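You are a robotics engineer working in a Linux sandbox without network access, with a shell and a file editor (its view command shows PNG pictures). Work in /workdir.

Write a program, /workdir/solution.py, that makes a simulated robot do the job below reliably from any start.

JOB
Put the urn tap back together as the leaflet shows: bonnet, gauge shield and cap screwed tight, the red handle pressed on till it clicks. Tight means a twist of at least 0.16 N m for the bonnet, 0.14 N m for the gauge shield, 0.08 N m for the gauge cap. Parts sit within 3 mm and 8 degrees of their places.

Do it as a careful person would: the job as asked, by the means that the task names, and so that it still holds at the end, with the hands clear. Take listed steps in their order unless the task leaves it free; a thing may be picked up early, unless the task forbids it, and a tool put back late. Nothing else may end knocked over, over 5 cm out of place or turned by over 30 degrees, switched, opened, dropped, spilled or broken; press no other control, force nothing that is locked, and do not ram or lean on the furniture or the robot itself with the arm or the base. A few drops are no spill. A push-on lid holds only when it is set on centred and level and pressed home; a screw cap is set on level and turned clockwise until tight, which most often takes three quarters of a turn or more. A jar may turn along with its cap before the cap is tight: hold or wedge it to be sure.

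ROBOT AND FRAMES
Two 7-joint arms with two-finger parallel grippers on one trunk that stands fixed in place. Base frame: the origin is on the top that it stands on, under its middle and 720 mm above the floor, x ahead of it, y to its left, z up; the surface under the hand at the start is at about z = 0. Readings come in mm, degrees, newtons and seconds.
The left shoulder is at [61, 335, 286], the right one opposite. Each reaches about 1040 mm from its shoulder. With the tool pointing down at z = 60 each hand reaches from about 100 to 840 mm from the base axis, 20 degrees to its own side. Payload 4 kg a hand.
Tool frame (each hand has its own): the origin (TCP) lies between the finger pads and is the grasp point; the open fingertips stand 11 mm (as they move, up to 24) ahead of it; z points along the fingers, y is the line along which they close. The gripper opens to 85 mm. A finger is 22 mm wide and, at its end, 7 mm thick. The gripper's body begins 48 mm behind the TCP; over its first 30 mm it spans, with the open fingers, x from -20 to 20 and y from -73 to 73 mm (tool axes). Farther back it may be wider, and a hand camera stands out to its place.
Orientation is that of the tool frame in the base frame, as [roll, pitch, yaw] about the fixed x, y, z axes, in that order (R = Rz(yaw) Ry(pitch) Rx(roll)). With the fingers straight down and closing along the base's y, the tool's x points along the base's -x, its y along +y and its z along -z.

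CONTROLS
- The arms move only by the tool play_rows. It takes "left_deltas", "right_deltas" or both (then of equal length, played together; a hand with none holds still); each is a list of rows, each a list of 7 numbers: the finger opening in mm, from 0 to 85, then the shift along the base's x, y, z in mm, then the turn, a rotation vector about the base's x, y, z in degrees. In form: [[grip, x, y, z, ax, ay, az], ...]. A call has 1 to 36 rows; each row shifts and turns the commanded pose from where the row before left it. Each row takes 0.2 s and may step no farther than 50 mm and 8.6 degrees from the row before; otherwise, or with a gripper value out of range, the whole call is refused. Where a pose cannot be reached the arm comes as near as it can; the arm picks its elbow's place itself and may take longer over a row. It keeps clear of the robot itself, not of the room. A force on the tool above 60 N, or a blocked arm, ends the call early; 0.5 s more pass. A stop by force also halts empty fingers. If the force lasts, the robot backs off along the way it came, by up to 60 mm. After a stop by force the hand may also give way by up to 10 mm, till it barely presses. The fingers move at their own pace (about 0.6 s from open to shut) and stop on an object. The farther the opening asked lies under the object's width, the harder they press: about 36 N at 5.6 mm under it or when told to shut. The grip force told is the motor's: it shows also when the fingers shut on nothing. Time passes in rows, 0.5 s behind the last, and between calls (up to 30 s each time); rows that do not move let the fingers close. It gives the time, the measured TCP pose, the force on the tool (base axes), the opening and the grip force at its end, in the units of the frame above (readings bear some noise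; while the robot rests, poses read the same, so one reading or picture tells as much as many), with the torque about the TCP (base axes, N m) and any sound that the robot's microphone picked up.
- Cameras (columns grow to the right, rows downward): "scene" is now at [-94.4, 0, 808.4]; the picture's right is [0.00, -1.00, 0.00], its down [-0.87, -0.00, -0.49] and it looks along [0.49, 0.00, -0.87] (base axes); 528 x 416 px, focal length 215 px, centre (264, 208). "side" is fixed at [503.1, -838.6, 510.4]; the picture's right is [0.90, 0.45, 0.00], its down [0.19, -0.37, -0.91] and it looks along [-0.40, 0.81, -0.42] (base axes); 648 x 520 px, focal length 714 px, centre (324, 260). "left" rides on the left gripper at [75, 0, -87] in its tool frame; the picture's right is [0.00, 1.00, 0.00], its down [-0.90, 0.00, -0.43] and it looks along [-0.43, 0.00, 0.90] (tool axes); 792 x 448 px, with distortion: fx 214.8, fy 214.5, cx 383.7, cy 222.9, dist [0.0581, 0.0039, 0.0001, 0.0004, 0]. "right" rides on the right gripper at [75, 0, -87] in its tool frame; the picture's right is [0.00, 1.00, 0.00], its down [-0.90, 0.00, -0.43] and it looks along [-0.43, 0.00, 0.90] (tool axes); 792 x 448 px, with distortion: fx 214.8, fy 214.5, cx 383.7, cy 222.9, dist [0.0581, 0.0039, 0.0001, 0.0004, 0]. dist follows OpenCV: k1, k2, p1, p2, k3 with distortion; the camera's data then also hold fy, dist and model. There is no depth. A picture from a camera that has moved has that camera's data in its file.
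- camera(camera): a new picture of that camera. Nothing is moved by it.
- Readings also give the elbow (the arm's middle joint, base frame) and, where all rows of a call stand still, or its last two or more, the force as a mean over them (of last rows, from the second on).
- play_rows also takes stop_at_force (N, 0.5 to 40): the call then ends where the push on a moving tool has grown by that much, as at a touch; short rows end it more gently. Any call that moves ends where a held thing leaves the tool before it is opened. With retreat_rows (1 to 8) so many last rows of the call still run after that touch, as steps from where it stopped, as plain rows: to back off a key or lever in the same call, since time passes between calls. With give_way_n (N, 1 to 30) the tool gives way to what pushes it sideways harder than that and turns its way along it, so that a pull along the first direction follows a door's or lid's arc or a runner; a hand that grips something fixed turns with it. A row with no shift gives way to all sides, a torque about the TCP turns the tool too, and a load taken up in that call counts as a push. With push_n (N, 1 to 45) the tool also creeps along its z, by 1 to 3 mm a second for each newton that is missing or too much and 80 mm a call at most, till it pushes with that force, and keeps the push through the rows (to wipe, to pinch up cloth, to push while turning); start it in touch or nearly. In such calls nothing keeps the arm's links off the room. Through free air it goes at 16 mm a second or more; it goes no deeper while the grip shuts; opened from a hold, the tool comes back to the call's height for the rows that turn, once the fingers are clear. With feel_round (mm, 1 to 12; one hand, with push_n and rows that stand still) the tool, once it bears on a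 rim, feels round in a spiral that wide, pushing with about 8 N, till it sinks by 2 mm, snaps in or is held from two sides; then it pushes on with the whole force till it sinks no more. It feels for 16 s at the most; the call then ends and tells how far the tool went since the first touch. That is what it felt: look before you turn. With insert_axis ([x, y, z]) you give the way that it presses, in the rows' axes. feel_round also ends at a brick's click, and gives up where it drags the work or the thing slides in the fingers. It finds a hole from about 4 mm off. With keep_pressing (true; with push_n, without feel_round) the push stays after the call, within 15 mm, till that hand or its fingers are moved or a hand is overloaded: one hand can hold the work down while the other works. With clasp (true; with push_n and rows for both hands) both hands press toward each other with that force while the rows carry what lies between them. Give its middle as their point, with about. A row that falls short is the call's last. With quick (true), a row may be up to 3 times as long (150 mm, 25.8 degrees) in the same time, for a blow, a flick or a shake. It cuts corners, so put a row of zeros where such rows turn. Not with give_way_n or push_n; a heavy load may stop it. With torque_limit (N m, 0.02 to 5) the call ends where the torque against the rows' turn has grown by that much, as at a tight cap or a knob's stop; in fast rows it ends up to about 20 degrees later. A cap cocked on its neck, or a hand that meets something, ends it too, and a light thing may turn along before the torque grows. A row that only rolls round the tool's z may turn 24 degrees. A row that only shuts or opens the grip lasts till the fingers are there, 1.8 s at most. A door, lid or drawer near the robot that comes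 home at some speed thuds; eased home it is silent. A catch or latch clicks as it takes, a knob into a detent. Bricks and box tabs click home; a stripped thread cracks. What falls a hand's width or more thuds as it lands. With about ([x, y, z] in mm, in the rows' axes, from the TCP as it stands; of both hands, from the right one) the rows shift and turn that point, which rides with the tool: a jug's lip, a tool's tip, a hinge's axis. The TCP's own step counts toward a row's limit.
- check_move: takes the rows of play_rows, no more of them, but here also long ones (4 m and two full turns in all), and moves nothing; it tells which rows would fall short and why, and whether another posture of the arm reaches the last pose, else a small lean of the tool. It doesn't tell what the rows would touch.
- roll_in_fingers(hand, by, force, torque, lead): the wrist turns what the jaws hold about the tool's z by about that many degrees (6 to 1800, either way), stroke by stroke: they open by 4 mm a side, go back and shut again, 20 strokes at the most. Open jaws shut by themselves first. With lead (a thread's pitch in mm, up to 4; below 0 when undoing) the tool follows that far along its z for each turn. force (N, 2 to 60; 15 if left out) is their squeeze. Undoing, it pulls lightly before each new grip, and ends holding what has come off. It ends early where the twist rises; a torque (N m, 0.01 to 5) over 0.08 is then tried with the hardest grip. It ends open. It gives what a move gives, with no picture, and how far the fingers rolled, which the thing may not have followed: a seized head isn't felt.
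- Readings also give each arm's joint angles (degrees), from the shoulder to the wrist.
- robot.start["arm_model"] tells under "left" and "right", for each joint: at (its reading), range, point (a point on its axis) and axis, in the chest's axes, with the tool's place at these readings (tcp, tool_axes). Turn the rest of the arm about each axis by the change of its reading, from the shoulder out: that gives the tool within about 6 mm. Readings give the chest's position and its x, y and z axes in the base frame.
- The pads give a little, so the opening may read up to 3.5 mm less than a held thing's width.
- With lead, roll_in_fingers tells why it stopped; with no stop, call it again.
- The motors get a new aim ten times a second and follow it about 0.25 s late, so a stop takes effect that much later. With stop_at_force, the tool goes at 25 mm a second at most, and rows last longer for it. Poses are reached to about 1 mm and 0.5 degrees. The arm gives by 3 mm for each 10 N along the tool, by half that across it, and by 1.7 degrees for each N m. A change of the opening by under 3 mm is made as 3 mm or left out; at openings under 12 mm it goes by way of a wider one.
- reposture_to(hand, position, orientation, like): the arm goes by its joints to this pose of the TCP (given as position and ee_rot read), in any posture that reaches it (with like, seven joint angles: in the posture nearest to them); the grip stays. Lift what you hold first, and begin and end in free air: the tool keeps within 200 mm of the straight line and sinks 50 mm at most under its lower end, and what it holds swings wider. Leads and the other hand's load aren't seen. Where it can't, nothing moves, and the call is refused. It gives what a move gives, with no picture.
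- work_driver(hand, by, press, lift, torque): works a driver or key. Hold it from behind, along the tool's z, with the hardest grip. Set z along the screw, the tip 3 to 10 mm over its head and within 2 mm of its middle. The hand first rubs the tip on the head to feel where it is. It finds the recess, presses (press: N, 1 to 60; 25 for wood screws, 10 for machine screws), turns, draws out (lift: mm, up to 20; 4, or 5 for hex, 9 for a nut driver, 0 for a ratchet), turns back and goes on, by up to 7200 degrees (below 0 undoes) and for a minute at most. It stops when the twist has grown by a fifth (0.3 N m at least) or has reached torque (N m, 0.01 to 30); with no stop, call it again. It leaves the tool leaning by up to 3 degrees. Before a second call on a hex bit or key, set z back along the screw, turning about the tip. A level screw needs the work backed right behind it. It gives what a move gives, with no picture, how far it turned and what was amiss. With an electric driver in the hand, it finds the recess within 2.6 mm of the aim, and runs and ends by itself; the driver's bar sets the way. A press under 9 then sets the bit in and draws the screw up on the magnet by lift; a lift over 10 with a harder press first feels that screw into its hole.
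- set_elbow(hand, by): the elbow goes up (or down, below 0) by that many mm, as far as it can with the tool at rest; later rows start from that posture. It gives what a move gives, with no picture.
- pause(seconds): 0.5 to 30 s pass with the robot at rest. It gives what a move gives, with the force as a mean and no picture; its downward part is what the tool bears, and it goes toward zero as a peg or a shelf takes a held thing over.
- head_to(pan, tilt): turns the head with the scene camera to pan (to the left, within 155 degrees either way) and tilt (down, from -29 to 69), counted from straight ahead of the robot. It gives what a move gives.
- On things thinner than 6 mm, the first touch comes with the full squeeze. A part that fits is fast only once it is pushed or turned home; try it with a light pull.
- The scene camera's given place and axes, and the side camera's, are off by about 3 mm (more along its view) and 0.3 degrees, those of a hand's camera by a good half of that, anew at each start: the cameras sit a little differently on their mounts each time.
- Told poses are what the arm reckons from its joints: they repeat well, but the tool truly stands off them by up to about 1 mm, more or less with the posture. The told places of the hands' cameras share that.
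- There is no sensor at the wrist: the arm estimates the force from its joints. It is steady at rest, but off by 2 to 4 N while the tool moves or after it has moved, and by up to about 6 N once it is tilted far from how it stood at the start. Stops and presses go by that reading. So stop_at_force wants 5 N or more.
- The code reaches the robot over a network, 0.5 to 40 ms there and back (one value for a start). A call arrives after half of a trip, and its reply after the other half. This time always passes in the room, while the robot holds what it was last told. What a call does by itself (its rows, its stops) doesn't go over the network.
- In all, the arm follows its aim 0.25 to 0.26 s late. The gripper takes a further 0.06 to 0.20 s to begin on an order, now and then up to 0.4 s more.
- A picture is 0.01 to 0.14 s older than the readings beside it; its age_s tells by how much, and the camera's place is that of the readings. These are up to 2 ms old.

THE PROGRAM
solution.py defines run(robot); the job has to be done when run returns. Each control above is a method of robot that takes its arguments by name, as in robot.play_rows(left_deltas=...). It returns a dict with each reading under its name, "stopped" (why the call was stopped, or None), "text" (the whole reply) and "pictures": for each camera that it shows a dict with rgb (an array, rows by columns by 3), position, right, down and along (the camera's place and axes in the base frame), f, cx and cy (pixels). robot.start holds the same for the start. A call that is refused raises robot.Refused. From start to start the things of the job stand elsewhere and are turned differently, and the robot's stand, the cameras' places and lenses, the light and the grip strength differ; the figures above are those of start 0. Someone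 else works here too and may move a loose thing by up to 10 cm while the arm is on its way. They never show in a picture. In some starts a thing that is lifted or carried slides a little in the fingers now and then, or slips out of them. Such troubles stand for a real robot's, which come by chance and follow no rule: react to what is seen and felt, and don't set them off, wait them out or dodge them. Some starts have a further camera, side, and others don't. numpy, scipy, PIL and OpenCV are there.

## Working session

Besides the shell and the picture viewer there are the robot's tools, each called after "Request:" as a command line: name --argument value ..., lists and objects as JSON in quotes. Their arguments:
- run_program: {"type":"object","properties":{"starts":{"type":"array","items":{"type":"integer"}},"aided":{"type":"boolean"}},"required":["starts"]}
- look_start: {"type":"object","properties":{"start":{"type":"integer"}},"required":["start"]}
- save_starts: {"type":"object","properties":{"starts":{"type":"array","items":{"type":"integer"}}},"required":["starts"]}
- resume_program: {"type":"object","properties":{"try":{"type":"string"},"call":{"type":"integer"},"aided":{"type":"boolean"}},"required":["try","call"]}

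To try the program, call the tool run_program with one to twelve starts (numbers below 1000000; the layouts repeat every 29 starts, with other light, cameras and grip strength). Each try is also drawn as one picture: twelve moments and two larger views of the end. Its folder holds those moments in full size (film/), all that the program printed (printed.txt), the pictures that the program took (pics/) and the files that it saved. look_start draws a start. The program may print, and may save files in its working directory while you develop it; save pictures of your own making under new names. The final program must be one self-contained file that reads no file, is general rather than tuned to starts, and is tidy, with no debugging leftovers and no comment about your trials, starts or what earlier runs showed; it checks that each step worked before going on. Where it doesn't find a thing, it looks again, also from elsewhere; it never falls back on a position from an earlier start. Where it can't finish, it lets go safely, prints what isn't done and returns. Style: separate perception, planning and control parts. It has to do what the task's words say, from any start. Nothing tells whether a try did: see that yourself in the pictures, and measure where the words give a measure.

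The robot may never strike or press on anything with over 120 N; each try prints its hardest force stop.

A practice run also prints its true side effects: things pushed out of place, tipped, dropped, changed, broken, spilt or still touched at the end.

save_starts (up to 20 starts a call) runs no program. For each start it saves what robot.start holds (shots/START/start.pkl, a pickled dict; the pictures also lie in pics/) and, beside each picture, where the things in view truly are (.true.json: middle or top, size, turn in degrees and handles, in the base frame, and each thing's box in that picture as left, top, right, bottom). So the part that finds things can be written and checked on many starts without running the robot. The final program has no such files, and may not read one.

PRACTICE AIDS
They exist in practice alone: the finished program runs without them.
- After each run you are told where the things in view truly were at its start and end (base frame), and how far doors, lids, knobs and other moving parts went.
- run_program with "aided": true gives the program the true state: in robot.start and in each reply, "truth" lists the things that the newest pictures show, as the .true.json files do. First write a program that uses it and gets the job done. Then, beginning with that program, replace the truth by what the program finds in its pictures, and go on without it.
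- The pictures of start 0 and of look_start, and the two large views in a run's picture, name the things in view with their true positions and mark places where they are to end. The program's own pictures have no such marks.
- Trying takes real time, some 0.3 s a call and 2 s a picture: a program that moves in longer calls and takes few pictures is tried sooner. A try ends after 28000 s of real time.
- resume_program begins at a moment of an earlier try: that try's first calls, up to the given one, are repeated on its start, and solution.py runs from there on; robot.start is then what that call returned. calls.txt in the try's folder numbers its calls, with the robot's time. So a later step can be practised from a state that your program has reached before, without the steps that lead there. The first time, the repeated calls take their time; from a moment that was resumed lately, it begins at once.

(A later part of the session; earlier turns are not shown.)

```bash
cd /workdir && ls && wc -l src/*.py && cat mk.sh && cat wrap.py && cat src/a_geometry.py src/b_shapes.py src/c_models.py
```

```text
dev.py
e1.py
e10.py
e11.py
e12.py
e2.py
e3.py
e4.py
e5.py
e6.py
e7.py
e8.py
e9.py
ed.py
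explib.py
gripcal.pkl
k.py
mk.sh
mkexp.py
o1.txt
o2.txt
pics
rec.py
runs
sheet.py
shots
show.py
solution.py
src
start0
surv.py
t1.py
t10.py
t11.py
t12.py
t13.py
t14.py
t15.py
t16.py
t17.py
t18.py
t19.py
t2.py
t20.py
t21.py
t22.py
t3.py
t30.py
t31.py
t32.py
t33.py
t4.py
t5.py
t6.py
t7.py
t8.py
t9.py
tab.py
tab2.py
tapfit.pkl
tr.sh
v
wrap.py
  118 src/a_geometry.py
  153 src/b_shapes.py
  175 src/c_models.py
  106 src/d_view.py
   96 src/e_fit.py
   82 src/f_colour.py
  274 src/g_find.py
  106 src/h_kin.py
  186 src/i_plan.py
  182 src/m_arm.py
  271 src/p_job.py
 1749 total
cat src/*.py dev.py > k.py
cat src/*.py wrap.py > solution.py


# ---------------- development wrapper (not part of the final program)
import pickle as _pk, time as _tm, traceback as _tb, threading as _th
np.set_printoptions(precision=1, suppress=True, linewidth=220)
_LONG = dict(cup='seat cup', stem='valve stem', spring='valve spring', bonnet='bonnet', handle='tap handle', seal='gauge seal',
             tube='sight tube', shield='gauge shield', cap='gauge cap')
_D = SimpleNamespace(out=None, pics=[], events=[], truth={}, n=0, t=0.0, depth=0, start=None)


def _say(*a):
    print('%3d %6.1f' % (_D.n, _D.t), *a, file=_D.out, flush=True)


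class _Proxy:
    def __init__(s, robot):
        s._r, s.start, s.Refused = robot, robot.start, robot.Refused

    def __getattr__(s, name):
        def call(**k):
            _D.n += 1
            try:
                r = getattr(s._r, name)(**k)
            except s.Refused as e:
                _say('REFUSED', name, str(e)[:200])
                raise
            for t in r.get('truth') or []:
                _D.truth[t['name']] = dict(t, n=_D.n)
            if name == 'check_move':
                if 'every row is in reach' not in r['text']:
                    _say('check_move NO', r['text'][:160].replace('\n', ' '))
                return r
            _D.t = r.get('t', _D.t)
            if name == 'camera':
                p = dict(r['pictures'][k['camera']])
                r['pictures'][k['camera']]['rgb'] = rgb = np.asarray(p['rgb'], np.uint8)
                p['rgb'] = cv2.imencode('.png', rgb)[1]
                _D.pics.append(dict(p, n=_D.n, key=rgb[::50, ::50].tobytes(), truth=r.get('truth')))
                _say('PIC', len(_D.pics) - 1, k['camera'])
                return r
            h = k.get('hand') or ('left' if 'left_deltas' in k else 'right')
            rows = k.get(h + '_deltas')
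            if 'short' in r['text'] or 'reach' in r['text']: _say('TEXT', r['text'][r['text'].find('head pan'):][:400].replace('\n', ' '))
            o = {a: b for a, b in k.items() if not a.endswith('_deltas') and a not in ('hand', 'like', 'position', 'orientation')}
            f = lambda a: np.array(r[h + a])
            _say(h[0], name[:4], (len(rows), np.sum(rows, 0)[1:4]) if rows else '', o or '', '->', f('_position'), 'F', f('_wrist_force'),
                 'w', r[h + '_width'], r[h + '_grasp_force'], 'q', np.round(f('_joint angles')).astype(int).tolist(), (r['stopped'] or '')[:90],
                 r.get('heard') or '', r.get('fingers rolled', ''))
            return r
        return call


def _pack(x):
    if isinstance(x, View):
        key = x.rgb[::50, ::50].tobytes()
        return ('view', next((i for i, p in enumerate(_D.pics) if p['key'] == key), -1), x.pose.p, x.pose.R, cv2.imencode('.png', x.covered)[1])
    if isinstance(x, Pose): return ('pose', x.p, x.R)
    if isinstance(x, Load): return ('load', x.name, _pack(x.pose))
    if isinstance(x, Step): return ('step', x.part)
    if isinstance(x, Kind): return ('kind', x.label)
    if isinstance(x, Match): return ('match', _pack(x.pose), x.score, x.colour)
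    if isinstance(x, (list, tuple)): return [_pack(a) for a in x]
    if isinstance(x, dict): return {a: _pack(b) for a, b in x.items()}
    return x


def _desc(name, pose):
    if not pose: return 'none'
    k = PARTS[name]; t = _D.truth.get(_LONG[name])
    s = '%s tilt %.0f yaw %.0f' % (pose.apply(k.middle), angle_between(pose.axis, Z), yaw_of(pose))
    return s + (' TRUE %s tilt %s (n%d)' % (t['centre'], t['tilt'], t['n']) if t else '')


def _trace(cls, name, report):
    inner = getattr(cls, name)
    def outer(self, *a, **k):
        state = _pack({f: getattr(self, f) for f in ('tap', 'block', 'loose', 'fitted', 'ruled_out')})
        args, t = _pack(a), _tm.process_time()
        _D.depth += 1
        try:
            r = inner(self, *a, **k)
        finally:
            _D.depth -= 1
        if not _D.depth:
            _D.events.append(dict(what=name, n=_D.n, state=state, args=args, result=_pack(r), truth=dict(_D.truth)))
            if name == 'survey' and self.clutter is not None:
                _D.events[-1]['maps'] = (self.free, self.clutter.astype(np.float16))
            _say('E%d' % (len(_D.events) - 1), name.upper(), '%.1fs' % (_tm.process_time() - t), report(self, r, *a))
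        return r
    setattr(cls, name, outer)


_trace(Scene, 'survey', lambda s, r, *a: 'tap %s block %s\n' % (s.tap and (s.tap.p, round(yaw_of(s.tap), 1)), s.block and s.block.p)
       + '\n'.join('      %s %s' % (n, _desc(n, s.loose.get(n))) for n in PARTS if n not in s.fitted))
_trace(Scene, 'sight', lambda s, r, n, *a: n + ' ' + _desc(n, s.loose.get(n)))
_trace(Scene, 'sight_load', lambda s, r, load, v, tool, *a: '%s slid %.1f held %s ax %s | %s' % (load.name, r, load.pose.p, load.pose.axis * 57.3, _desc(load.name, tool @ load.pose)))
_trace(Scene, 'sight_target', lambda s, r, *a: 'meets %s rests %s tap %s' % (*r, s.tap.p))
for _n in ('sight_fitted',):
    if hasattr(Scene, _n):
        _trace(Scene, _n, lambda s, r, step, *a: '%s %s | %s' % (step.part, r, _desc(step.part, s.fitted.get(step.part) or s.loose.get(step.part))))
_mit = Scene.match_in_tap
def _mit2(s, n, g, *a):
    r = _mit(s, n, g, *a); _say('MATCH score %.2f col %.2f off %s | %s' % (r.score, r.colour, r.pose.p - g.p, _desc(n, r.pose))); return r
Scene.match_in_tap = _mit2


def _mark(name, report=lambda *a: ''):
    inner = getattr(Assembler, name)
    def outer(self, *a, **k):
        _say('>>', name, report(*a, **k))
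        try:
            return inner(self, *a, **k)
        except Trouble as e:
            _say('!! TROUBLE in', name, e)
            raise
    setattr(Assembler, name, outer)


_mark('assemble', lambda step, *a: '=================== ' + step.part)
_mark('take', lambda n, p: '%s cost %.1f lean %.0f' % (p.hand, p.cost, angle_between(p.poses[3].axis, -Z)))
for _n in ('set_down', 'lower', 'inspect', 'recover', 'survey'):
    _mark(_n, lambda *a, **k: '')
_run = run


def run(robot):
    _D.out = open('trace.txt', 'w')
    for t in robot.start.get('truth') or []:
        _D.truth[t['name']] = dict(t, n=0)
    try:
        _run(_Proxy(robot))
    except BaseException:
        _say(_tb.format_exc())
        print(_tb.format_exc()[-600:])
    finally:
        print('calls', _D.n, 't', _D.t, 'cpu %.0f' % _tm.process_time())
        _pk.dump(dict(pics=_D.pics, events=_D.events, start={k: v for k, v in robot.start.items() if k != 'pictures'}), open('rec.pkl', 'wb'))
"""Reassemble the urn tap with a two-armed robot, in the order of its leaflet.

Lengths are in mm, angles in degrees, places in the robot's base frame unless said otherwise.
Sections: geometry and models, perception, planning, control, the job.
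"""
from copy import copy
from dataclasses import dataclass, field
from functools import reduce
from itertools import cycle, islice, product
from types import SimpleNamespace

import cv2
import numpy as np
from scipy import ndimage
from scipy.spatial.transform import Rotation

# ======================================================================================
# Geometry
# ======================================================================================

HANDS = ("left", "right")
X, Y, Z = np.eye(3)
LEVEL = X + Y


def unit(v):
    v = np.asarray(v, float)
    return v / np.maximum(np.linalg.norm(v, axis=-1, keepdims=True), 1e-12)


def turn(axis, degrees):
    """Rotation matrix about an axis."""
    return Rotation.from_rotvec(unit(axis) * np.radians(degrees)).as_matrix()


def heading(degrees):
    """Level unit vector."""
    return np.array([np.cos(np.radians(degrees)), np.sin(np.radians(degrees)), 0.0])


def bearing(v):
    return np.degrees(np.arctan2(v[1], v[0]))


def wrap(degrees, period=360.0):
    return (degrees + period / 2) % period - period / 2


def level_distance(a, b):
    return np.linalg.norm((a - b) * LEVEL, axis=-1)


def angle_between(a, b):
    return np.degrees(np.arccos(np.clip(unit(a) @ unit(b), -1, 1)))


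def swing(a, b):
    """The shortest rotation that takes direction a to direction b."""
    axis = np.cross(a, b)
    if np.linalg.norm(axis) < 1e-9:
        axis = np.cross(a, X if abs(a[0]) < 0.9 else Y)
    return turn(axis, angle_between(a, b))


@dataclass(frozen=True)
class Pose:
    """A frame: origin p, and axes as the columns of R."""
    p: np.ndarray
    R: np.ndarray = field(default_factory=lambda: np.eye(3))

    def __matmul__(self, other):
        return Pose(self.p + self.R @ other.p, self.R @ other.R)

    def inverse(self):
        return Pose(-self.R.T @ self.p, self.R.T)

    def apply(self, points):
        return np.asarray(points, float) @ self.R.T + self.p

    def local(self, points):
        return (np.asarray(points, float) - self.p) @ self.R

    def shifted(self, by):
        return Pose(self.p + by, self.R)

    def turned(self, R, about=None):
        about = self.p if about is None else about
        return Pose(about + R @ (self.p - about), R @ self.R)

    def toward(self, other, share):
        """The pose that far along the straight way to another."""
        spin = Rotation.from_matrix(other.R @ self.R.T).as_rotvec()
        return Pose(self.p + share * (other.p - self.p), Rotation.from_rotvec(share * spin).as_matrix() @ self.R)

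    def gap(self, other):
        """Distance and angle to another pose."""
        return np.linalg.norm(other.p - self.p), np.degrees(Rotation.from_matrix(other.R @ self.R.T).magnitude())

    def at_height(self, z):
        return Pose(self.p * LEVEL + z * Z, self.R)

    def backed(self, by):
        """The pose drawn back along its own z."""
        return self.shifted(-by * self.axis)

    @property
    def axis(self):
        return self.R[:, 2]


def at(x=0.0, y=0.0, z=0.0, R=np.eye(3)):
    return Pose(np.array([x, y, z], float), R)


def tool_down(yaw):
    """Tool axes with the fingers straight down and the hand's camera on the side that yaw names."""
    return np.column_stack([heading(yaw), heading(yaw - 90), -Z])


# ======================================================================================
# Shapes
# ======================================================================================


def line_samples(a, b, spacing):
    """Points along a straight edge, with their tangents."""
    a, b = np.asarray(a, float), np.asarray(b, float)
    n = max(int(np.linalg.norm(b - a) / spacing), 1)
    return a + (np.arange(n)[:, None] + 0.5) / n * (b - a), np.tile(unit(b - a), (n, 1))


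def ring_samples(radius, height, spacing):
    """Points round a circle about z, with their tangents."""
    a = np.linspace(0, 2 * np.pi, max(int(2 * np.pi * radius / spacing), 12), endpoint=False)
    return (np.column_stack([radius * np.cos(a), radius * np.sin(a), np.full(len(a), height)]),
            np.column_stack([-np.sin(a), np.cos(a), 0 * a]))


def joined(samples):
    return tuple(np.concatenate(column) for column in zip(*samples))


def box_distance(beyond):
    """Distance from a box, given how far points lie beyond it in each direction; below 0 inside."""
    return np.linalg.norm(np.maximum(beyond, 0), axis=-1) + np.minimum(beyond.max(-1), 0)


class Lathe:
    """A body turned about z. Outline and bore are lists of (height, radius), from below."""

    def __init__(self, outline, bore=(), rings=None, sides=True):
        self.outline = np.array(outline, float)
        self.bore = np.array(bore, float).reshape(-1, 2)
        ends = self.outline[[0, -1], 0]
        self.rings = rings or list(outline) + [(h, r) for h, r in bore if h in ends]
        self.sides = sides

    def radius(self, height):
        return np.interp(height, *self.outline.T, left=-1, right=-1)

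    def inside(self, points):
        r, h = np.hypot(points[..., 0], points[..., 1]), points[..., 2]
        solid = r < self.radius(h)
        return solid & (r > np.interp(h, *self.bore.T, left=-1, right=-1)) if len(self.bore) else solid

    def distance(self, points):
        """From points to the cylinder that encloses it."""
        h = points[..., 2]
        return box_distance(np.stack([np.hypot(points[..., 0], points[..., 1]) - self.outline[:, 1].max(),
                                      np.maximum(self.outline[0, 0] - h, h - self.outline[-1, 0])], -1))

    def edges(self, eye, spacing):
        """The sharp rings, and the lines where the side turns away from an eye."""
        samples = [ring_samples(r, h, spacing) for h, r in self.rings]
        for (h0, r0), (h1, r1) in zip(self.outline, self.outline[1:]):
            if self.sides and h1 - h0 > spacing:
                cosine = (r0 + (r1 - r0) / (h1 - h0) * (eye[2] - h0)) / max(np.hypot(*eye[:2]), 1e-6)
                for side in (-1, 1) if abs(cosine) < 1 else ():
                    out = heading(bearing(eye) + side * np.degrees(np.arccos(cosine)))
                    samples.append(line_samples(r0 * out + h0 * Z, r1 * out + h1 * Z, spacing))
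        return joined(samples)

    def hulls(self):
        """Convex pieces, each as its corner points."""
        around = np.array([heading(a) for a in range(0, 360, 20)])
        return [np.vstack([r0 * around + h0 * Z, r1 * around + h1 * Z])
                for (h0, r0), (h1, r1) in zip(self.outline, self.outline[1:]) if h1 > h0]


class Block:
    """A box from corner low to corner high; its width along x may flare toward the top."""

    def __init__(self, low, high, flare=0.0):
        self.low, self.high, self.flare = np.array(low, float), np.array(high, float), flare
        self.corners = np.array([[x + side * flare * top, y, z] for side, x in ((-1, low[0]), (1, high[0]))
                                 for y in (low[1], high[1]) for top, z in enumerate((low[2], high[2]))], float)

    def inside(self, points):
        more = self.flare * (points[..., 2:] - self.low[2]) / (self.high[2] - self.low[2]) * X
        return ((points > self.low - more) & (points < self.high + more)).all(-1)

    def distance(self, points):
        return box_distance(np.maximum(self.corners.min(0) - points, points - self.corners.max(0)))

    def skin(self, spacing):
        """Points that cover its faces."""
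        grid = np.stack(np.meshgrid(*[np.linspace(a, b, int(np.ceil((b - a) / spacing)) + 1)
                                      for a, b in zip(self.low, self.high)]), -1).reshape(-1, 3)
        return grid[((grid == self.low) | (grid == self.high)).any(1)]

    def edges(self, eye, spacing):
        return joined(line_samples(self.corners[i], self.corners[i | bit], spacing)
                      for i in range(8) for bit in (1, 2, 4) if not i & bit)

    def hulls(self):
        return [self.corners]


class Shape:
    """A thing made of pieces, each with its pose. Plain pieces hide edges but show none."""

    def __init__(self, *pieces, plain=(), spacing=1.2):
        def posed(group):
            return [piece if isinstance(piece, tuple) else (piece, at()) for piece in group]
        self.drawn, self.spacing, self.filters = posed(pieces), spacing, []
        self.pieces = self.drawn + posed(plain)
        self.hulls = [pose.apply(hull) for piece, pose in self.pieces for hull in piece.hulls()]
        self.corners = np.vstack(self.hulls)

    def inside(self, points):
        return np.any([piece.inside(pose.local(points)) for piece, pose in self.pieces], axis=0)

    def distance(self, points):
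        return np.min([piece.distance(pose.local(points)) for piece, pose in self.pieces], axis=0)

    def placed(self, pose):
        """Its convex pieces when it has this pose."""
        return [pose.apply(hull) for hull in self.hulls]

    def hides(self, points, eye):
        """Whether the thing stands between points and an eye."""
        steps = np.concatenate([np.arange(0.7, 12, 1.2), np.arange(12, 130, 2.5)])
        return self.inside(points[:, None] + unit(eye - points)[:, None] * steps[:, None]).any(1)

    def only(self, wanted):
        """The same shape, showing only the edge points for which wanted(points, eye) holds."""
        shape = copy(self)
        shape.filters = self.filters + [wanted]
        return shape

    def finer(self):
        """The same shape with twice as many edge points, for a close look."""
        shape = copy(self)
        shape.spacing = self.spacing / 2
        return shape

    def behind(self, other, pose):
        """The same shape, less the edges that another one hides, whose pose is given in this one's frame."""
        return self.only(lambda points, eye: ~other.hides(pose.local(points), pose.local(eye)))

    def edges(self, eye):
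        """Points and tangents of the edges that an eye sees."""
        samples = []
        for piece, pose in self.drawn:
            points, tangents = piece.edges(pose.local(eye), self.spacing)
            samples.append((pose.apply(points), tangents @ pose.R.T))
        points, tangents = joined(samples)
        for wanted in self.filters + [lambda points, eye: ~self.hides(points, eye)]:
            kept = wanted(points, eye)
            points, tangents = points[kept], tangents[kept]
        return points, tangents


# ======================================================================================
# Models of the tap, its parts and the robot
# ======================================================================================


def ring(radius, low, high, bore=None):
    """An upright cylinder of which only the top face gives sharp edges."""
    return Lathe([(low, radius), (high, radius)], [(high - 26, bore), (high, bore)] if bore else (),
                 rings=[(high, r) for r in (radius, bore) if r], sides=False)


@dataclass
class Kind:
    """What is known of a thing beforehand. Its frame has the origin in the middle of its underside."""
    label: str
    shape: Shape
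    colour: str
    grip: float = 0.0  # the fingertips' height on it when it is taken from straight above
    waist: float = 0.0  # the height at which it is taken in any other way
    squeeze: float = 0.0  # the opening to ask for
    dip: float = 0.0  # how far its axis slopes when it lies
    two_ended: bool = False  # either end may be up
    soft: bool = False  # it gives between the fingers
    level: float = 99.0  # its colour is looked for no higher than this

    def __post_init__(self):
        corners = self.shape.corners
        self.height = corners[:, 2].max()
        self.middle = self.height / 2 * Z
        self.round = all(isinstance(piece, Lathe) for piece, _ in self.shape.pieces)
        self.long = np.ptp(corners, axis=0).max() > 45

    @property
    def girth(self):
        return 2 * float(self.shape.pieces[0][0].radius(self.waist))

    @property
    def width(self):
        """Across it where it is taken from straight above."""
        return self.girth if self.round else 2 * self.shape.pieces[1][0].high[1]

    def resting(self, tilt, place=(0, 0), yaw=0.0):
        """Its pose on the table, upright (0), lying (90) or upside down (180), with its middle over a place."""
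        R = turn(Z, yaw) @ turn(Y, tilt + self.dip * (tilt == 90)) @ turn(Z, 90 * (tilt == 90))
        return Pose(np.array([*(place[:2] - (R @ self.middle)[:2]), -(self.shape.corners @ R[2]).min()]), R)


WIDE_RIM, NARROW_RIM, NARROW_X = 72.0, 90.0, 67.9  # the tap's frame stands under its wide socket, x along the pipe

TAP = Kind("tap body", Shape(
    Block([-33.9, -33.4, 0], [135, 33.4, 6.5]), Block([106.5, -19.5, 7], [117.3, 19.5, 71.5]),
    ring(15.3, 40, WIDE_RIM, 12.1), (ring(11.9, 40, NARROW_RIM, 8.1), at(NARROW_X)),
    *[(ring(4.7, 6, 12), at(x, y)) for x in (-24.1, 126.8) for y in (-25, 25)],
    plain=[(Lathe([(0, 11), (105, 11)]), at(z=48, R=turn(Y, 90))), Block([96, -16, 32], [106, 16, 64]),
           Lathe([(18, 8), (40, 8)])], spacing=2.0), "navy", level=6)
BLOCK = Kind("draining block", Shape(Block([-50, -20, 0], [50, 20, 18]), (ring(4.2, 6, 18), at(-25)),
                                     (ring(7.5, 6, 18), at(25)), spacing=2.0), "white")
TUBE_IN_BLOCK = at(25, 0, 4)

PARTS = dict(
    bonnet=Kind("bonnet", Shape(Lathe(
        [(0, 20.2), (23, 20.3), (41.5, 14)], [(0, 16.5), (14, 16.5), (28, 4.6), (41.5, 4.6)],
        rings=[(0, 20.2), (0, 16.5), (41.5, 14), (41.5, 4.6)])), "black", grip=8, waist=14, squeeze=30),
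    cap=Kind("gauge cap", Shape(Lathe(
        [(0, 15.7), (13.5, 15.7), (15, 14.2)], [(0, 12.8), (11, 12.8)], rings=[(0, 15.7), (0, 12.8), (15, 14.2)])),
        "yellow", grip=3, waist=9),
    cup=Kind("seat cup", Shape(Lathe([(0, 8.5), (3, 10.6), (22, 10.6)], [(6, 4.8), (22, 4.8)])),
             "blue", grip=14, waist=16, squeeze=18.5, soft=True),
    handle=Kind("tap handle", Shape(Lathe([(0, 10), (16.2, 10)], [(0, 5), (12, 5)]),
                                    Block([-6.9, -4.7, 16.2], [6.9, 4.7, 49.4], 3.7)), "red", grip=20, waist=12, dip=8.7),
    seal=Kind("gauge seal", Shape(Lathe([(0, 7), (8, 7)], [(0, 3), (8, 3)]), spacing=0.8),
              "orange", grip=4, waist=6, squeeze=8, two_ended=True, soft=True),
    stem=Kind("valve stem", Shape(Lathe(
        [(0, 3.1), (2, 4), (14, 4), (14, 7.9), (17.3, 7.9), (17.3, 4), (50.7, 4), (52.5, 3.1)],
        rings=[(0, 3.1), (14, 7.9), (17.3, 7.9), (17.3, 4), (52.3, 3.3)])), "green", grip=30, waist=38, dip=6.7, level=12),
    tube=Kind("sight tube", Shape(Lathe([(0, 7), (100, 7)], [(0, 5.3), (100, 5.3)])),
              "glass", grip=76, waist=85, squeeze=10, two_ended=True),
    shield=Kind("gauge shield", Shape(Lathe(
        [(0, 15.8), (14, 15.8), (14, 11.8), (96, 11.8)], [(0, 12.5), (14, 12.5), (14, 8.5), (96, 8.5)])),
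        "metal", grip=76, waist=81, dip=2.8),
    spring=Kind("valve spring", Shape(Lathe([(0, 7.2), (16, 7.2)], [(0, 5.3), (16, 5.3)])),
                "metal", grip=4, waist=10, squeeze=8, two_ended=True),
)


@dataclass(frozen=True)
class Step:
    """One picture of the leaflet: a part, its place along the pipe, and the heights of its underside on its way in."""
    part: str
    x: float
    meets: float  # where it first has to fit into or over something
    rests: float  # where it is let go, or its thread begins
    home: float  # where it ends
    over: str = ""  # the part that it has to fit first; otherwise that is the socket
    centred: float = 0.0  # where it has to be over the socket's middle, if that differs
    torque: float = 0.0  # the twist that it is screwed down with, N m
    clicks: bool = False

    @property
    def clears(self):
        """The height of what stands in its place before it."""
        return step_of(self.over).home + PARTS[self.over].height if self.over else self.meets


STEPS = (Step("cup", 0, WIDE_RIM, 58.5, 57.5),
         Step("stem", 0, 79.5, 66, 65.5, over="cup"),
         Step("spring", 0, 118, 85, 83, over="stem"),
         Step("bonnet", 0, 80.5, 69.5, 64.3, over="stem", centred=73, torque=0.3),
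         Step("handle", 0, 118, 109, 106, over="stem", clicks=True),
         Step("seal", NARROW_X, NARROW_RIM, 86.3, 66),
         Step("tube", NARROW_X, NARROW_RIM, 74.3, 74),
         Step("shield", NARROW_X, 160, 88, 82, over="tube", centred=94, torque=0.3),
         Step("cap", NARROW_X, 178, 177, 172, over="shield", torque=0.2))


def step_of(name):
    return next(step for step in STEPS if step.part == name)


MAST = Shape(Lathe([(0, 50), (45, 50)]), Lathe([(45, 38), (85, 38)]), Block([-105, -27, 85], [77, 27, 105]),
             (Lathe([(0, 18), (660, 18)]), at(z=105, R=turn(Y, -14))))
ARM_FOOT = Shape(Lathe([(0, 48), (290, 48)]))

CAMERA_OFFSET, PAD_HALF = 75.0, 11.0  # along the tool's x
HAND_BODY = np.vstack(
    [block.skin(14) for block in (Block([20, -17, -116], [99, 17, -78]), Block([-64, -25, -119], [-38, 25, -76]),
                                  Block([-45, -48, -174], [79, 48, -141]))]
    + [ring_samples(44 if z > -170 else 54, z, 22)[0] for z in range(-95, -370, -22)])
FINGER_EDGES = np.array([
    [[10.32, 48.62, 8.04], [9.83, 42.35, 8.48]], [[8.15, 42.65, 10.84], [-4.46, 42.65, 11.04]],
    [[-11.2, 42.65, 5.08], [-11.26, 42.65, -23.98]], [[10.17, 49.48, 2.24], [11.1, 48.51, 7.34]],
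    [[6.67, 55.95, -21.04], [6.93, 55.62, -5.07]], [[16.74, 33.31, -62.78], [16.71, 40.26, -54.6]],
    [[9.62, 14.66, -48.32], [9.47, 7.72, -48.25]], [[9.65, 6.94, -48.6], [9.55, 0.95, -50.16]],
    [[6.19, 66.94, -32.74], [6.69, 60.49, -30.93]], [[-12.43, 62.28, -39.45], [-12.41, 60.82, -50.65]],
    [[7.62, 22.65, -53.93], [7.76, 20.14, -51.74]], [[7.53, 19.47, -51.19], [7.52, 16.09, -49.72]],
    [[11.52, 72.04, -56.12], [11.49, 74.04, -40.6]]])


def fingertips(opening):
    """How far the fingertips stand ahead of the TCP."""
    return np.sqrt(57.5 ** 2 - (37 - (85.4 - opening) / 2) ** 2) - 33


def finger_blocks(opening):
    """Pads, knuckles and links of both fingers, in the tool frame."""
    tip, y = fingertips(opening), opening / 2
    one = [([-PAD_HALF, y, tip - 8], [PAD_HALF, y + 8, tip]), ([-PAD_HALF, y, tip - 38], [PAD_HALF, y + 13, tip - 8]),
           ([-20, y, tip - 58], [20, y + 32, tip - 38]), ([-20, 0, -95], [20, max(y + 32, 64), tip - 58])]
    return [Block(low, high) for low, high in one] + [
        Block([low[0], -high[1], low[2]], [high[0], -low[1], high[2]]) for low, high in one]


def hand_points(opening, load=None):
    """Points all over a hand and what it holds, in the tool frame."""
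    points = [HAND_BODY] + [block.skin(8 if block.high[0] < 20 else 14) for block in finger_blocks(opening)]
    if load:
        points.append(load.pose.apply(load.kind.shape.corners[::2]))
    return np.vstack(points)


@dataclass
class Load:
    """A part in a hand, with its pose in the tool frame."""
    name: str
    pose: Pose

    @property
    def kind(self):
        return PARTS[self.name]


class Trouble(Exception):
    """Something did not go as planned."""
```

```bash
cd /workdir && cat src/h_kin.py src/i_plan.py
```

```text
# ======================================================================================
# Planning
# ======================================================================================


class ArmModel:
    """Kinematics of one seven-joint arm, for many postures at a time."""

    def __init__(self, description, chest):
        self.reference = np.array(description["at"], float)
        self.low, self.high = np.array(description["range"], float).T
        self.points = chest.apply(description["point"])
        self.axes = unit(np.array(description["axis"], float) @ chest.R.T)
        self.tool = chest @ Pose(np.array(description["tcp"], float),
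                                 Rotation.from_matrix(np.array(description["tool_axes"]).T).as_matrix())
        points, axes, _, _ = (a[0] for a in self.forward(np.zeros((1, 7))))
        self.foot = points[0] * [1, 1, 0]
        self.shoulder = np.array([*points[0, :2], points[1, 2]])
        self.upper, self.fore = points[3, 2] - points[1, 2], points[5, 2] - points[3, 2]
        self.stretched = self.forward(np.zeros((1, 7)))[3][0]
        self.hand = self.forward(np.zeros((1, 7)))[2][0, 2] - points[5, 2]
        self.signs, self.side = np.sign(axes[:, 1] + axes[:, 2]), np.sign(self.foot[1])

    def forward(self, q):
        """Joint places, joint axes, tool places and tool axes of postures q (n by 7)."""
        q = np.radians(np.atleast_2d(q) - self.reference)
        R, p = np.broadcast_to(np.eye(3), (len(q), 3, 3)), np.zeros((len(q), 3))
        points, axes = [], []
        for j in range(7):
            points.append(R @ self.points[j] + p)
            axes.append(R @ self.axes[j])
            K = np.cross(np.eye(3), self.axes[j])
            R = R @ (np.eye(3) + np.sin(q[:, j, None, None]) * K + (1 - np.cos(q[:, j, None, None])) * (K @ K))
            p = points[-1] - R @ self.points[j]
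        return np.stack(points, 1), np.stack(axes, 1), R @ self.tool.p + p, R @ self.tool.R

    def links(self, q):
        """Convex pieces that enclose the upper arm and the forearm."""
        joints = self.forward(q)[0][0]
        ball = 55 * unit(np.array([corner for corner in product((-1, 0, 1), repeat=3) if any(corner)]))
        places = np.vstack([np.linspace(self.shoulder, joints[3], 5), np.linspace(joints[3], joints[5], 5)])
        return [np.vstack([a + ball, b + ball]) for a, b in zip(places, places[1:])]

    def follow(self, q, p, R, rounds=4):
        """Postures near q that put the tool at places p with axes R, and whether they do."""
        q, lever = np.array(np.atleast_2d(q), float), 200.0
        for n in range(rounds + 1):
            points, axes, at, has = self.forward(q)
            spin = Rotation.from_matrix(R @ has.transpose(0, 2, 1)).as_rotvec()
            error = np.hstack([p - at, lever * spin])
            if n == rounds:
                return q, np.linalg.norm(error, axis=1) < 1.5
            J = np.concatenate([np.cross(axes, at[:, None] - points), lever * axes], 2)
            weights = np.linalg.solve(J.transpose(0, 2, 1) @ J + 25.0 * np.eye(6), error[..., None])
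            q += np.degrees((J @ weights)[..., 0])

    def solve(self, p, R):
        """Postures for tool places p and axes R, with the elbow at its highest, and whether they reach them."""
        wrist = p - self.hand * R[:, :, 2] - self.shoulder
        span = np.linalg.norm(wrist, axis=1, keepdims=True)
        ahead = unit(wrist)
        outward = np.cross(ahead, unit(np.cross(Z, ahead)))
        along = np.clip((self.upper ** 2 - self.fore ** 2 + span ** 2) / (2 * span), -self.upper, self.upper)
        upper = unit(ahead * along + outward * np.sqrt(np.maximum(self.upper ** 2 - along ** 2, 1.0)))
        fore = unit(wrist - upper * self.upper)
        q, frame = np.zeros((len(p), 7)), np.broadcast_to(np.eye(3), R.shape)
        for j, link in ((0, upper), (2, fore), (4, R[:, :, 2])):
            v = np.einsum("nji,nj->ni", frame, link)
            q[:, j], q[:, j + 1] = np.arctan2(v[:, 1], v[:, 0]), np.arccos(np.clip(v[:, 2], -1, 1))
            frame = frame @ Rotation.from_euler("ZY", q[:, j:j + 2]).as_matrix()
        rest = frame.transpose(0, 2, 1) @ R @ self.stretched.T
        q[:, 6] = np.arctan2(rest[:, 1, 0], rest[:, 0, 0])
        q, reached = self.follow(np.degrees(q) * self.signs, p, R)
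        return wrap(q), reached

    def polar(self, pose, twist_near=0.0):
        """A tool pose as the arm has it: the wrist's bearing and distance, the tool's height, lean (two) and twist."""
        wrist = pose.p - self.hand * pose.axis - self.foot
        R = turn(Z, -bearing(wrist)) @ pose.R
        lean = Rotation.from_matrix(swing(-Z, R[:, 2]))
        twist = twist_near + wrap(bearing(lean.inv().apply(R[:, 0])) - twist_near)
        return np.array([bearing(wrist), np.hypot(*wrist[:2]), pose.p[2], *lean.as_rotvec(degrees=True)[:2], twist])

    def unpolar(self, polar):
        way, distance, height, *lean, twist = polar
        R = turn(Z, way) @ Rotation.from_rotvec([*lean, 0], degrees=True).as_matrix() @ tool_down(twist)
        return Pose((self.foot + distance * heading(way) + self.hand * R[:, 2]) * [1, 1, 0] + height * Z, R)

    def arc(self, start, end, twist_near=0.0):
        """Poses from start to end that go round the arm's foot and do not wind up the wrist."""
        a, b = self.polar(start, twist_near), self.polar(end)
        n = int(np.ceil(max(abs(b - a) / [15, 150, 150, 20, 20, 30]) + 1e-6))
        return [self.unpolar(a + (b - a) * k / n) for k in range(1, n + 1)]

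    def station(self, way, distance, height, twist):
        """A pose with the fingers straight down; way and twist count outward, to the arm's own side."""
        return self.unpolar([self.side * way, distance, height, 0, 0, self.side * twist])

    def strain(self, poses):
        """How awkward each of some tool poses is for the arm; infinite where it is out of reach."""
        q, reached = self.solve(np.array([pose.p for pose in poses]), np.array([pose.R for pose in poses]))
        way, distance, twist = np.array([self.polar(pose) for pose in poses])[:, [0, 1, 5]].T
        fine = reached & (abs(q[:, 1::2]) < self.high[1::2] - 4).all(1) & (abs(twist) < 150) & (abs(self.side * way - 20) < 130)
        return np.where(fine, (twist / 110) ** 2 + ((distance - 420) / 260) ** 2, np.inf)


PARK = (55, 420, 330, 0)  # stations of an arm: bearing, distance from its foot, height, twist
SURVEYS = ((PARK, (12, 270, 300, -12), (-35, 330, 300, 35), (-66, 260, 300, 50)),
           ((100, 280, 300, -80), (30, 260, 300, -90), (-20, 260, 300, 90), (-50, 380, 300, 0), (-82, 260, 300, 90)))
STAND_OFF, HOVER, LEAST_ROOM, TRAVEL_ROOM, TRAVEL_HEIGHT = 45.0, 28.0, 3.0, 20.0, 60.0


@dataclass
class Plan:
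    """Tool poses for one hand to go through, with its fingers at some opening."""
    hand: str
    poses: list
    cost: float
    opening: float = 0.0
    part: Pose = None  # where the part is taken to be


def filled(poses, shift=15.0, spin=6.0):
    """The same way in steps of at most this shift and spin."""
    dense = [poses[0]]
    for a, b in zip(poses, poses[1:]):
        distance, angle = a.gap(b)
        dense += [a.toward(b, share) for share in np.linspace(0, 1, int(max(distance / shift, angle / spin) - 0.01) + 2)[1:]]
    return dense


def grip_pose(kind, part, yaw, lean):
    """The tool's pose for a grip with its camera toward yaw, and the fingers leaning that way by lean."""
    R = tool_down(yaw) @ turn(Y, lean)
    lying = tilt_of(part) == 90
    if not lean and not lying:
        return Pose(part.apply(kind.grip * Z) - R[:, 2] * fingertips(kind.width), R)
    if lying:
        along = min(max(kind.waist, 2 * PAD_HALF * np.cos(np.radians(lean)) + 2.5 if lean else 0), kind.height)
        corner = part.apply(along * Z) * LEVEL + 1.8 * Z
    else:
        foot = min(part.p[2], part.apply(kind.height * Z)[2])
        corner = part.apply(kind.middle) * LEVEL - 3 * np.sign(lean) * heading(yaw) + (foot + max(kind.waist - 10, 1.8)) * Z
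    return Pose(corner - R @ [-PAD_HALF * np.sign(lean), 0, fingertips(kind.girth)], R)


def righting(tool, part, dip):
    """The rotation that brings a held part into its next resting posture: one nearer to upright if the grip allows."""
    tilt, fingers = tilt_of(part), tool.axis * LEVEL
    leaning = np.linalg.norm(fingers) > 0.55
    if tilt == 0 or tilt == 90 and leaning and fingers @ part.axis < 0:
        return swing(part.axis, Z)
    if tilt == 180 and not leaning:
        return swing(part.axis, -Z)
    along = unit(part.axis * LEVEL if tilt == 90 else -fingers)
    return swing(part.axis, along - np.tan(np.radians(dip)) * Z)


class Planner:
    """Proposes ways for the hands, the best first. It moves nothing."""

    def __init__(self, scene, models):
        self.scene, self.models = scene, models

    def clearances(self, poses, points, but=None):
        """For each tool pose, how near points in the tool's frame come to anything; below 0 if into the table."""
        placed = np.array([pose.apply(points) for pose in poses])
        return np.where(placed[..., 2].min(1) > -0.5, self.scene.room(placed, but).min(1), -1)

    def crowding(self, poses, points, but=None):
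        """The cost of coming near things; infinite if too near."""
        room = self.clearances(poses, points, but).min()
        return np.inf if room < LEAST_ROOM else 8 / room

    def strain(self, hand, poses):
        """The cost of the most awkward pose; infinite if one is out of reach or too near the other arm."""
        foot = next(model.foot for other, model in self.models.items() if other != hand)
        nearest = min(level_distance(pose.backed(by).p, foot) for pose in poses for by in (40, 150, 300))
        return np.inf if nearest < 115 else self.models[hand].strain(poses).max() + (150 / nearest) ** 4

    def routes(self, hand, start, twist, goal, points, lowest):
        """Clear ways from start to goal, each in three legs: up, round the arm's foot, and up or down."""
        first, last = self.clearances([start, goal], points) - 1
        far = level_distance(start.p, goal.p) > 100
        for height in np.arange(max(start.p[2], lowest * far), max(start.p[2] + 1, 460), 25):
            a, b = start.at_height(height), goal.at_height(height)
            arc = self.models[hand].arc(a, b, twist)
            across = filled([a, *arc])
            places = np.array([pose.p for pose in across])
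            needed = np.minimum(first + 0.15 * level_distance(places, start.p), last + 0.15 * level_distance(places, goal.p))
            if (min(pose.apply(points)[:, 2].min() for pose in across) > TRAVEL_HEIGHT * far
                    and (self.clearances(across, points) > np.minimum(needed, TRAVEL_ROOM)).all()
                    and self.clearances(filled([start, a]), points).min() > min(first, 6)
                    and self.clearances(filled([b, goal]), points).min() > min(last, 6)):
                yield [[a], arc, [goal]]

    def overhead(self, tool, points, room):
        """The lowest pose beside and above a tool's pose that has the camera where the tool was, or None."""
        for up in (0, 30, 60, 90):
            look = tool.shifted(up * Z - CAMERA_OFFSET * unit(tool.R[:, 0] * LEVEL))
            if self.clearances(filled([look, tool.shifted(up * Z)]), points).min() > room:
                return look
        return None

    def takes(self, name, part, hands, direct):
        """Plans to take a part: a pose to look at it from, two to come near it, the grip, and two to lift it.

        A direct grip holds an upright part from straight above, as the tap needs it; any other only serves to move it.
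        """
        kind, plans = PARTS[name], []
        opening = (kind.width if direct else kind.girth) + 14
        points = hand_points(opening)
        for part, yaw, lean in self.grip_choices(kind, part, direct):
            grip = grip_pose(kind, part, yaw, lean)
            lifted = grip.shifted((20 if part.p[2] > 3 and not tilt_of(part) else 4) * Z)
            near, out = grip.backed(STAND_OFF), lifted.backed(STAND_OFF)
            cost = self.crowding([grip, lifted, *filled([grip.backed(8), near, out])], points, name)
            if cost == np.inf:
                continue
            look = self.overhead(grip.backed(60), points, 6) if direct else grip.backed(100)
            between = look and (near.at_height(look.p[2]) if direct else look)
            if look and self.crowding(filled([between, near]), points, name) < 2:
                upright = not tilt_of(grip.turned(righting(grip, part, kind.dip)) @ grip.inverse() @ part)
                cost += abs(abs(lean) - 51 * bool(tilt_of(part))) / 25 + 0.5 * (lean < 0) + 4 * (not upright)
                plans += [Plan(hand, [look, between, near, grip, lifted, out], cost + self.strain(hand, [look, grip]), opening, part)
                          for hand in hands]
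        return sorted((plan for plan in plans if plan.cost < np.inf), key=lambda plan: plan.cost)

    @staticmethod
    def grip_choices(kind, part, direct):
        """The part's pose, with the yaw and lean of the tool, for each grip worth trying."""
        tilt, around = tilt_of(part), np.arange(0, 360, 15)
        if direct:
            yaws = around if kind.round else yaw_of(part) + np.array([0, 180])
            return product([part] * (tilt == 0), yaws, [0])
        if tilt == 90:
            ends = [part] + [part.turned(turn(part.R[:, 0], 180), part.apply(kind.middle))] * kind.two_ended
            return product(ends, yaw_of(part) + np.array([0, 180]), (-50, -40, -20, 0, 20, 40, 50, 60))
        return product([part], around, (-45, 45) if tilt else (-25, 1, 15, 30, 45, 60))

    def spots(self, hands, near):
        """Free places on the table from which one of these hands easily takes a part, the best first."""
        spots = GROUND[::12, ::12][ndimage.uniform_filter(np.float32(self.scene.free), 25, mode="constant")[::12, ::12] > 0.93]
        spots = spots[level_distance(spots, self.scene.tap.p) < 330]
        room = np.min([self.scene.room(spots + z * Z) for z in (10, 50, 100)], axis=0)
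        reach = np.min([abs(level_distance(spots, self.models[hand].foot) - 440) for hand in hands], axis=0)
        feet = np.min([level_distance(spots, pose.p) for _, pose in self.scene.fixed], axis=0)
        cost = level_distance(spots, near) / 300 + (reach / 170) ** 4 + (150 / feet) ** 4 + (ROOM_MOST - room) / 10
        return spots[room > 35][np.argsort(cost[room > 35])]

    def set_downs(self, hand, tool, load, opening, inserters):
        """Plans to put a held part where it is better taken again: a pose above, the one to let go at, one to leave by."""
        kind, empty, loaded = load.kind, hand_points(opening + 12), hand_points(opening, load)
        tool = tool.turned(righting(tool, tool @ load.pose, kind.dip))
        for spot in islice(self.spots(inserters, tool.p), 0, 60, 2):
            plans = []
            for yaw in range(0, 360, 30):
                down = tool.turned(turn(Z, yaw))
                lowest = min((down @ load.pose).apply(kind.shape.corners)[:, 2].min(), down.apply(empty)[:, 2].min() - 1)
                down = down.shifted(spot - (down @ load.pose).apply(kind.middle) * LEVEL - lowest * Z)
                poses = [down.shifted(35 * Z), down, down.backed(STAND_OFF + 10)]
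                cost = self.strain(hand, poses)
                if cost < np.inf:
                    cost += self.crowding(poses[:1], loaded) + self.crowding(poses, empty)
                    part = down @ load.pose
                    plans.append(Plan(hand, poses, cost, opening + 12, kind.resting(tilt_of(part), spot, yaw_of(part))))
            for plan in sorted(plans, key=lambda plan: plan.cost)[:3]:
                if plan.cost < 4 and self.promising(load.name, plan.part, inserters):
                    yield plan

    def promising(self, name, part, inserters):
        """Whether a part in this pose can be taken in a grip that gets it on."""
        direct = not tilt_of(part)
        return any(plan.cost < 4 for plan in self.takes(name, part, inserters if direct else HANDS, direct))

    def insertions(self, step, hand, load=None):
        """Plans to bring a part into the tap: a pose to look down on its place, two above it, and the lowest."""
        kind, tap = PARTS[step.part], self.scene.tap
        load = load or Load(step.part, grip_pose(kind, at(), 0, 0).inverse())
        empty, loaded = hand_points(kind.width + 12), hand_points(kind.width, load)
        plans = []
        for yaw in yaw_of(tap) + np.arange(0, 360, 15 if kind.round else 180):
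            R = swing(tool_down(yaw) @ load.pose.axis, Z) @ tool_down(yaw)
            hover, lowest = (Pose(tap.apply([step.x, 0, z]) - R @ load.pose.p, R) for z in (step.clears + HOVER, step.rests))
            look = self.overhead(hover, loaded, 12)
            if look:
                room = self.clearances([lowest.backed(by) for by in (4, 20, 45)], empty, step.over).min()
                cost = self.strain(hand, [look, lowest]) + (2 / room if room > 2 else np.inf) + (look.p[2] - hover.p[2]) / 90
                plans.append(Plan(hand, [look, hover.at_height(look.p[2]), hover, lowest], cost))
        return sorted((plan for plan in plans if plan.cost < np.inf), key=lambda plan: plan.cost)
```

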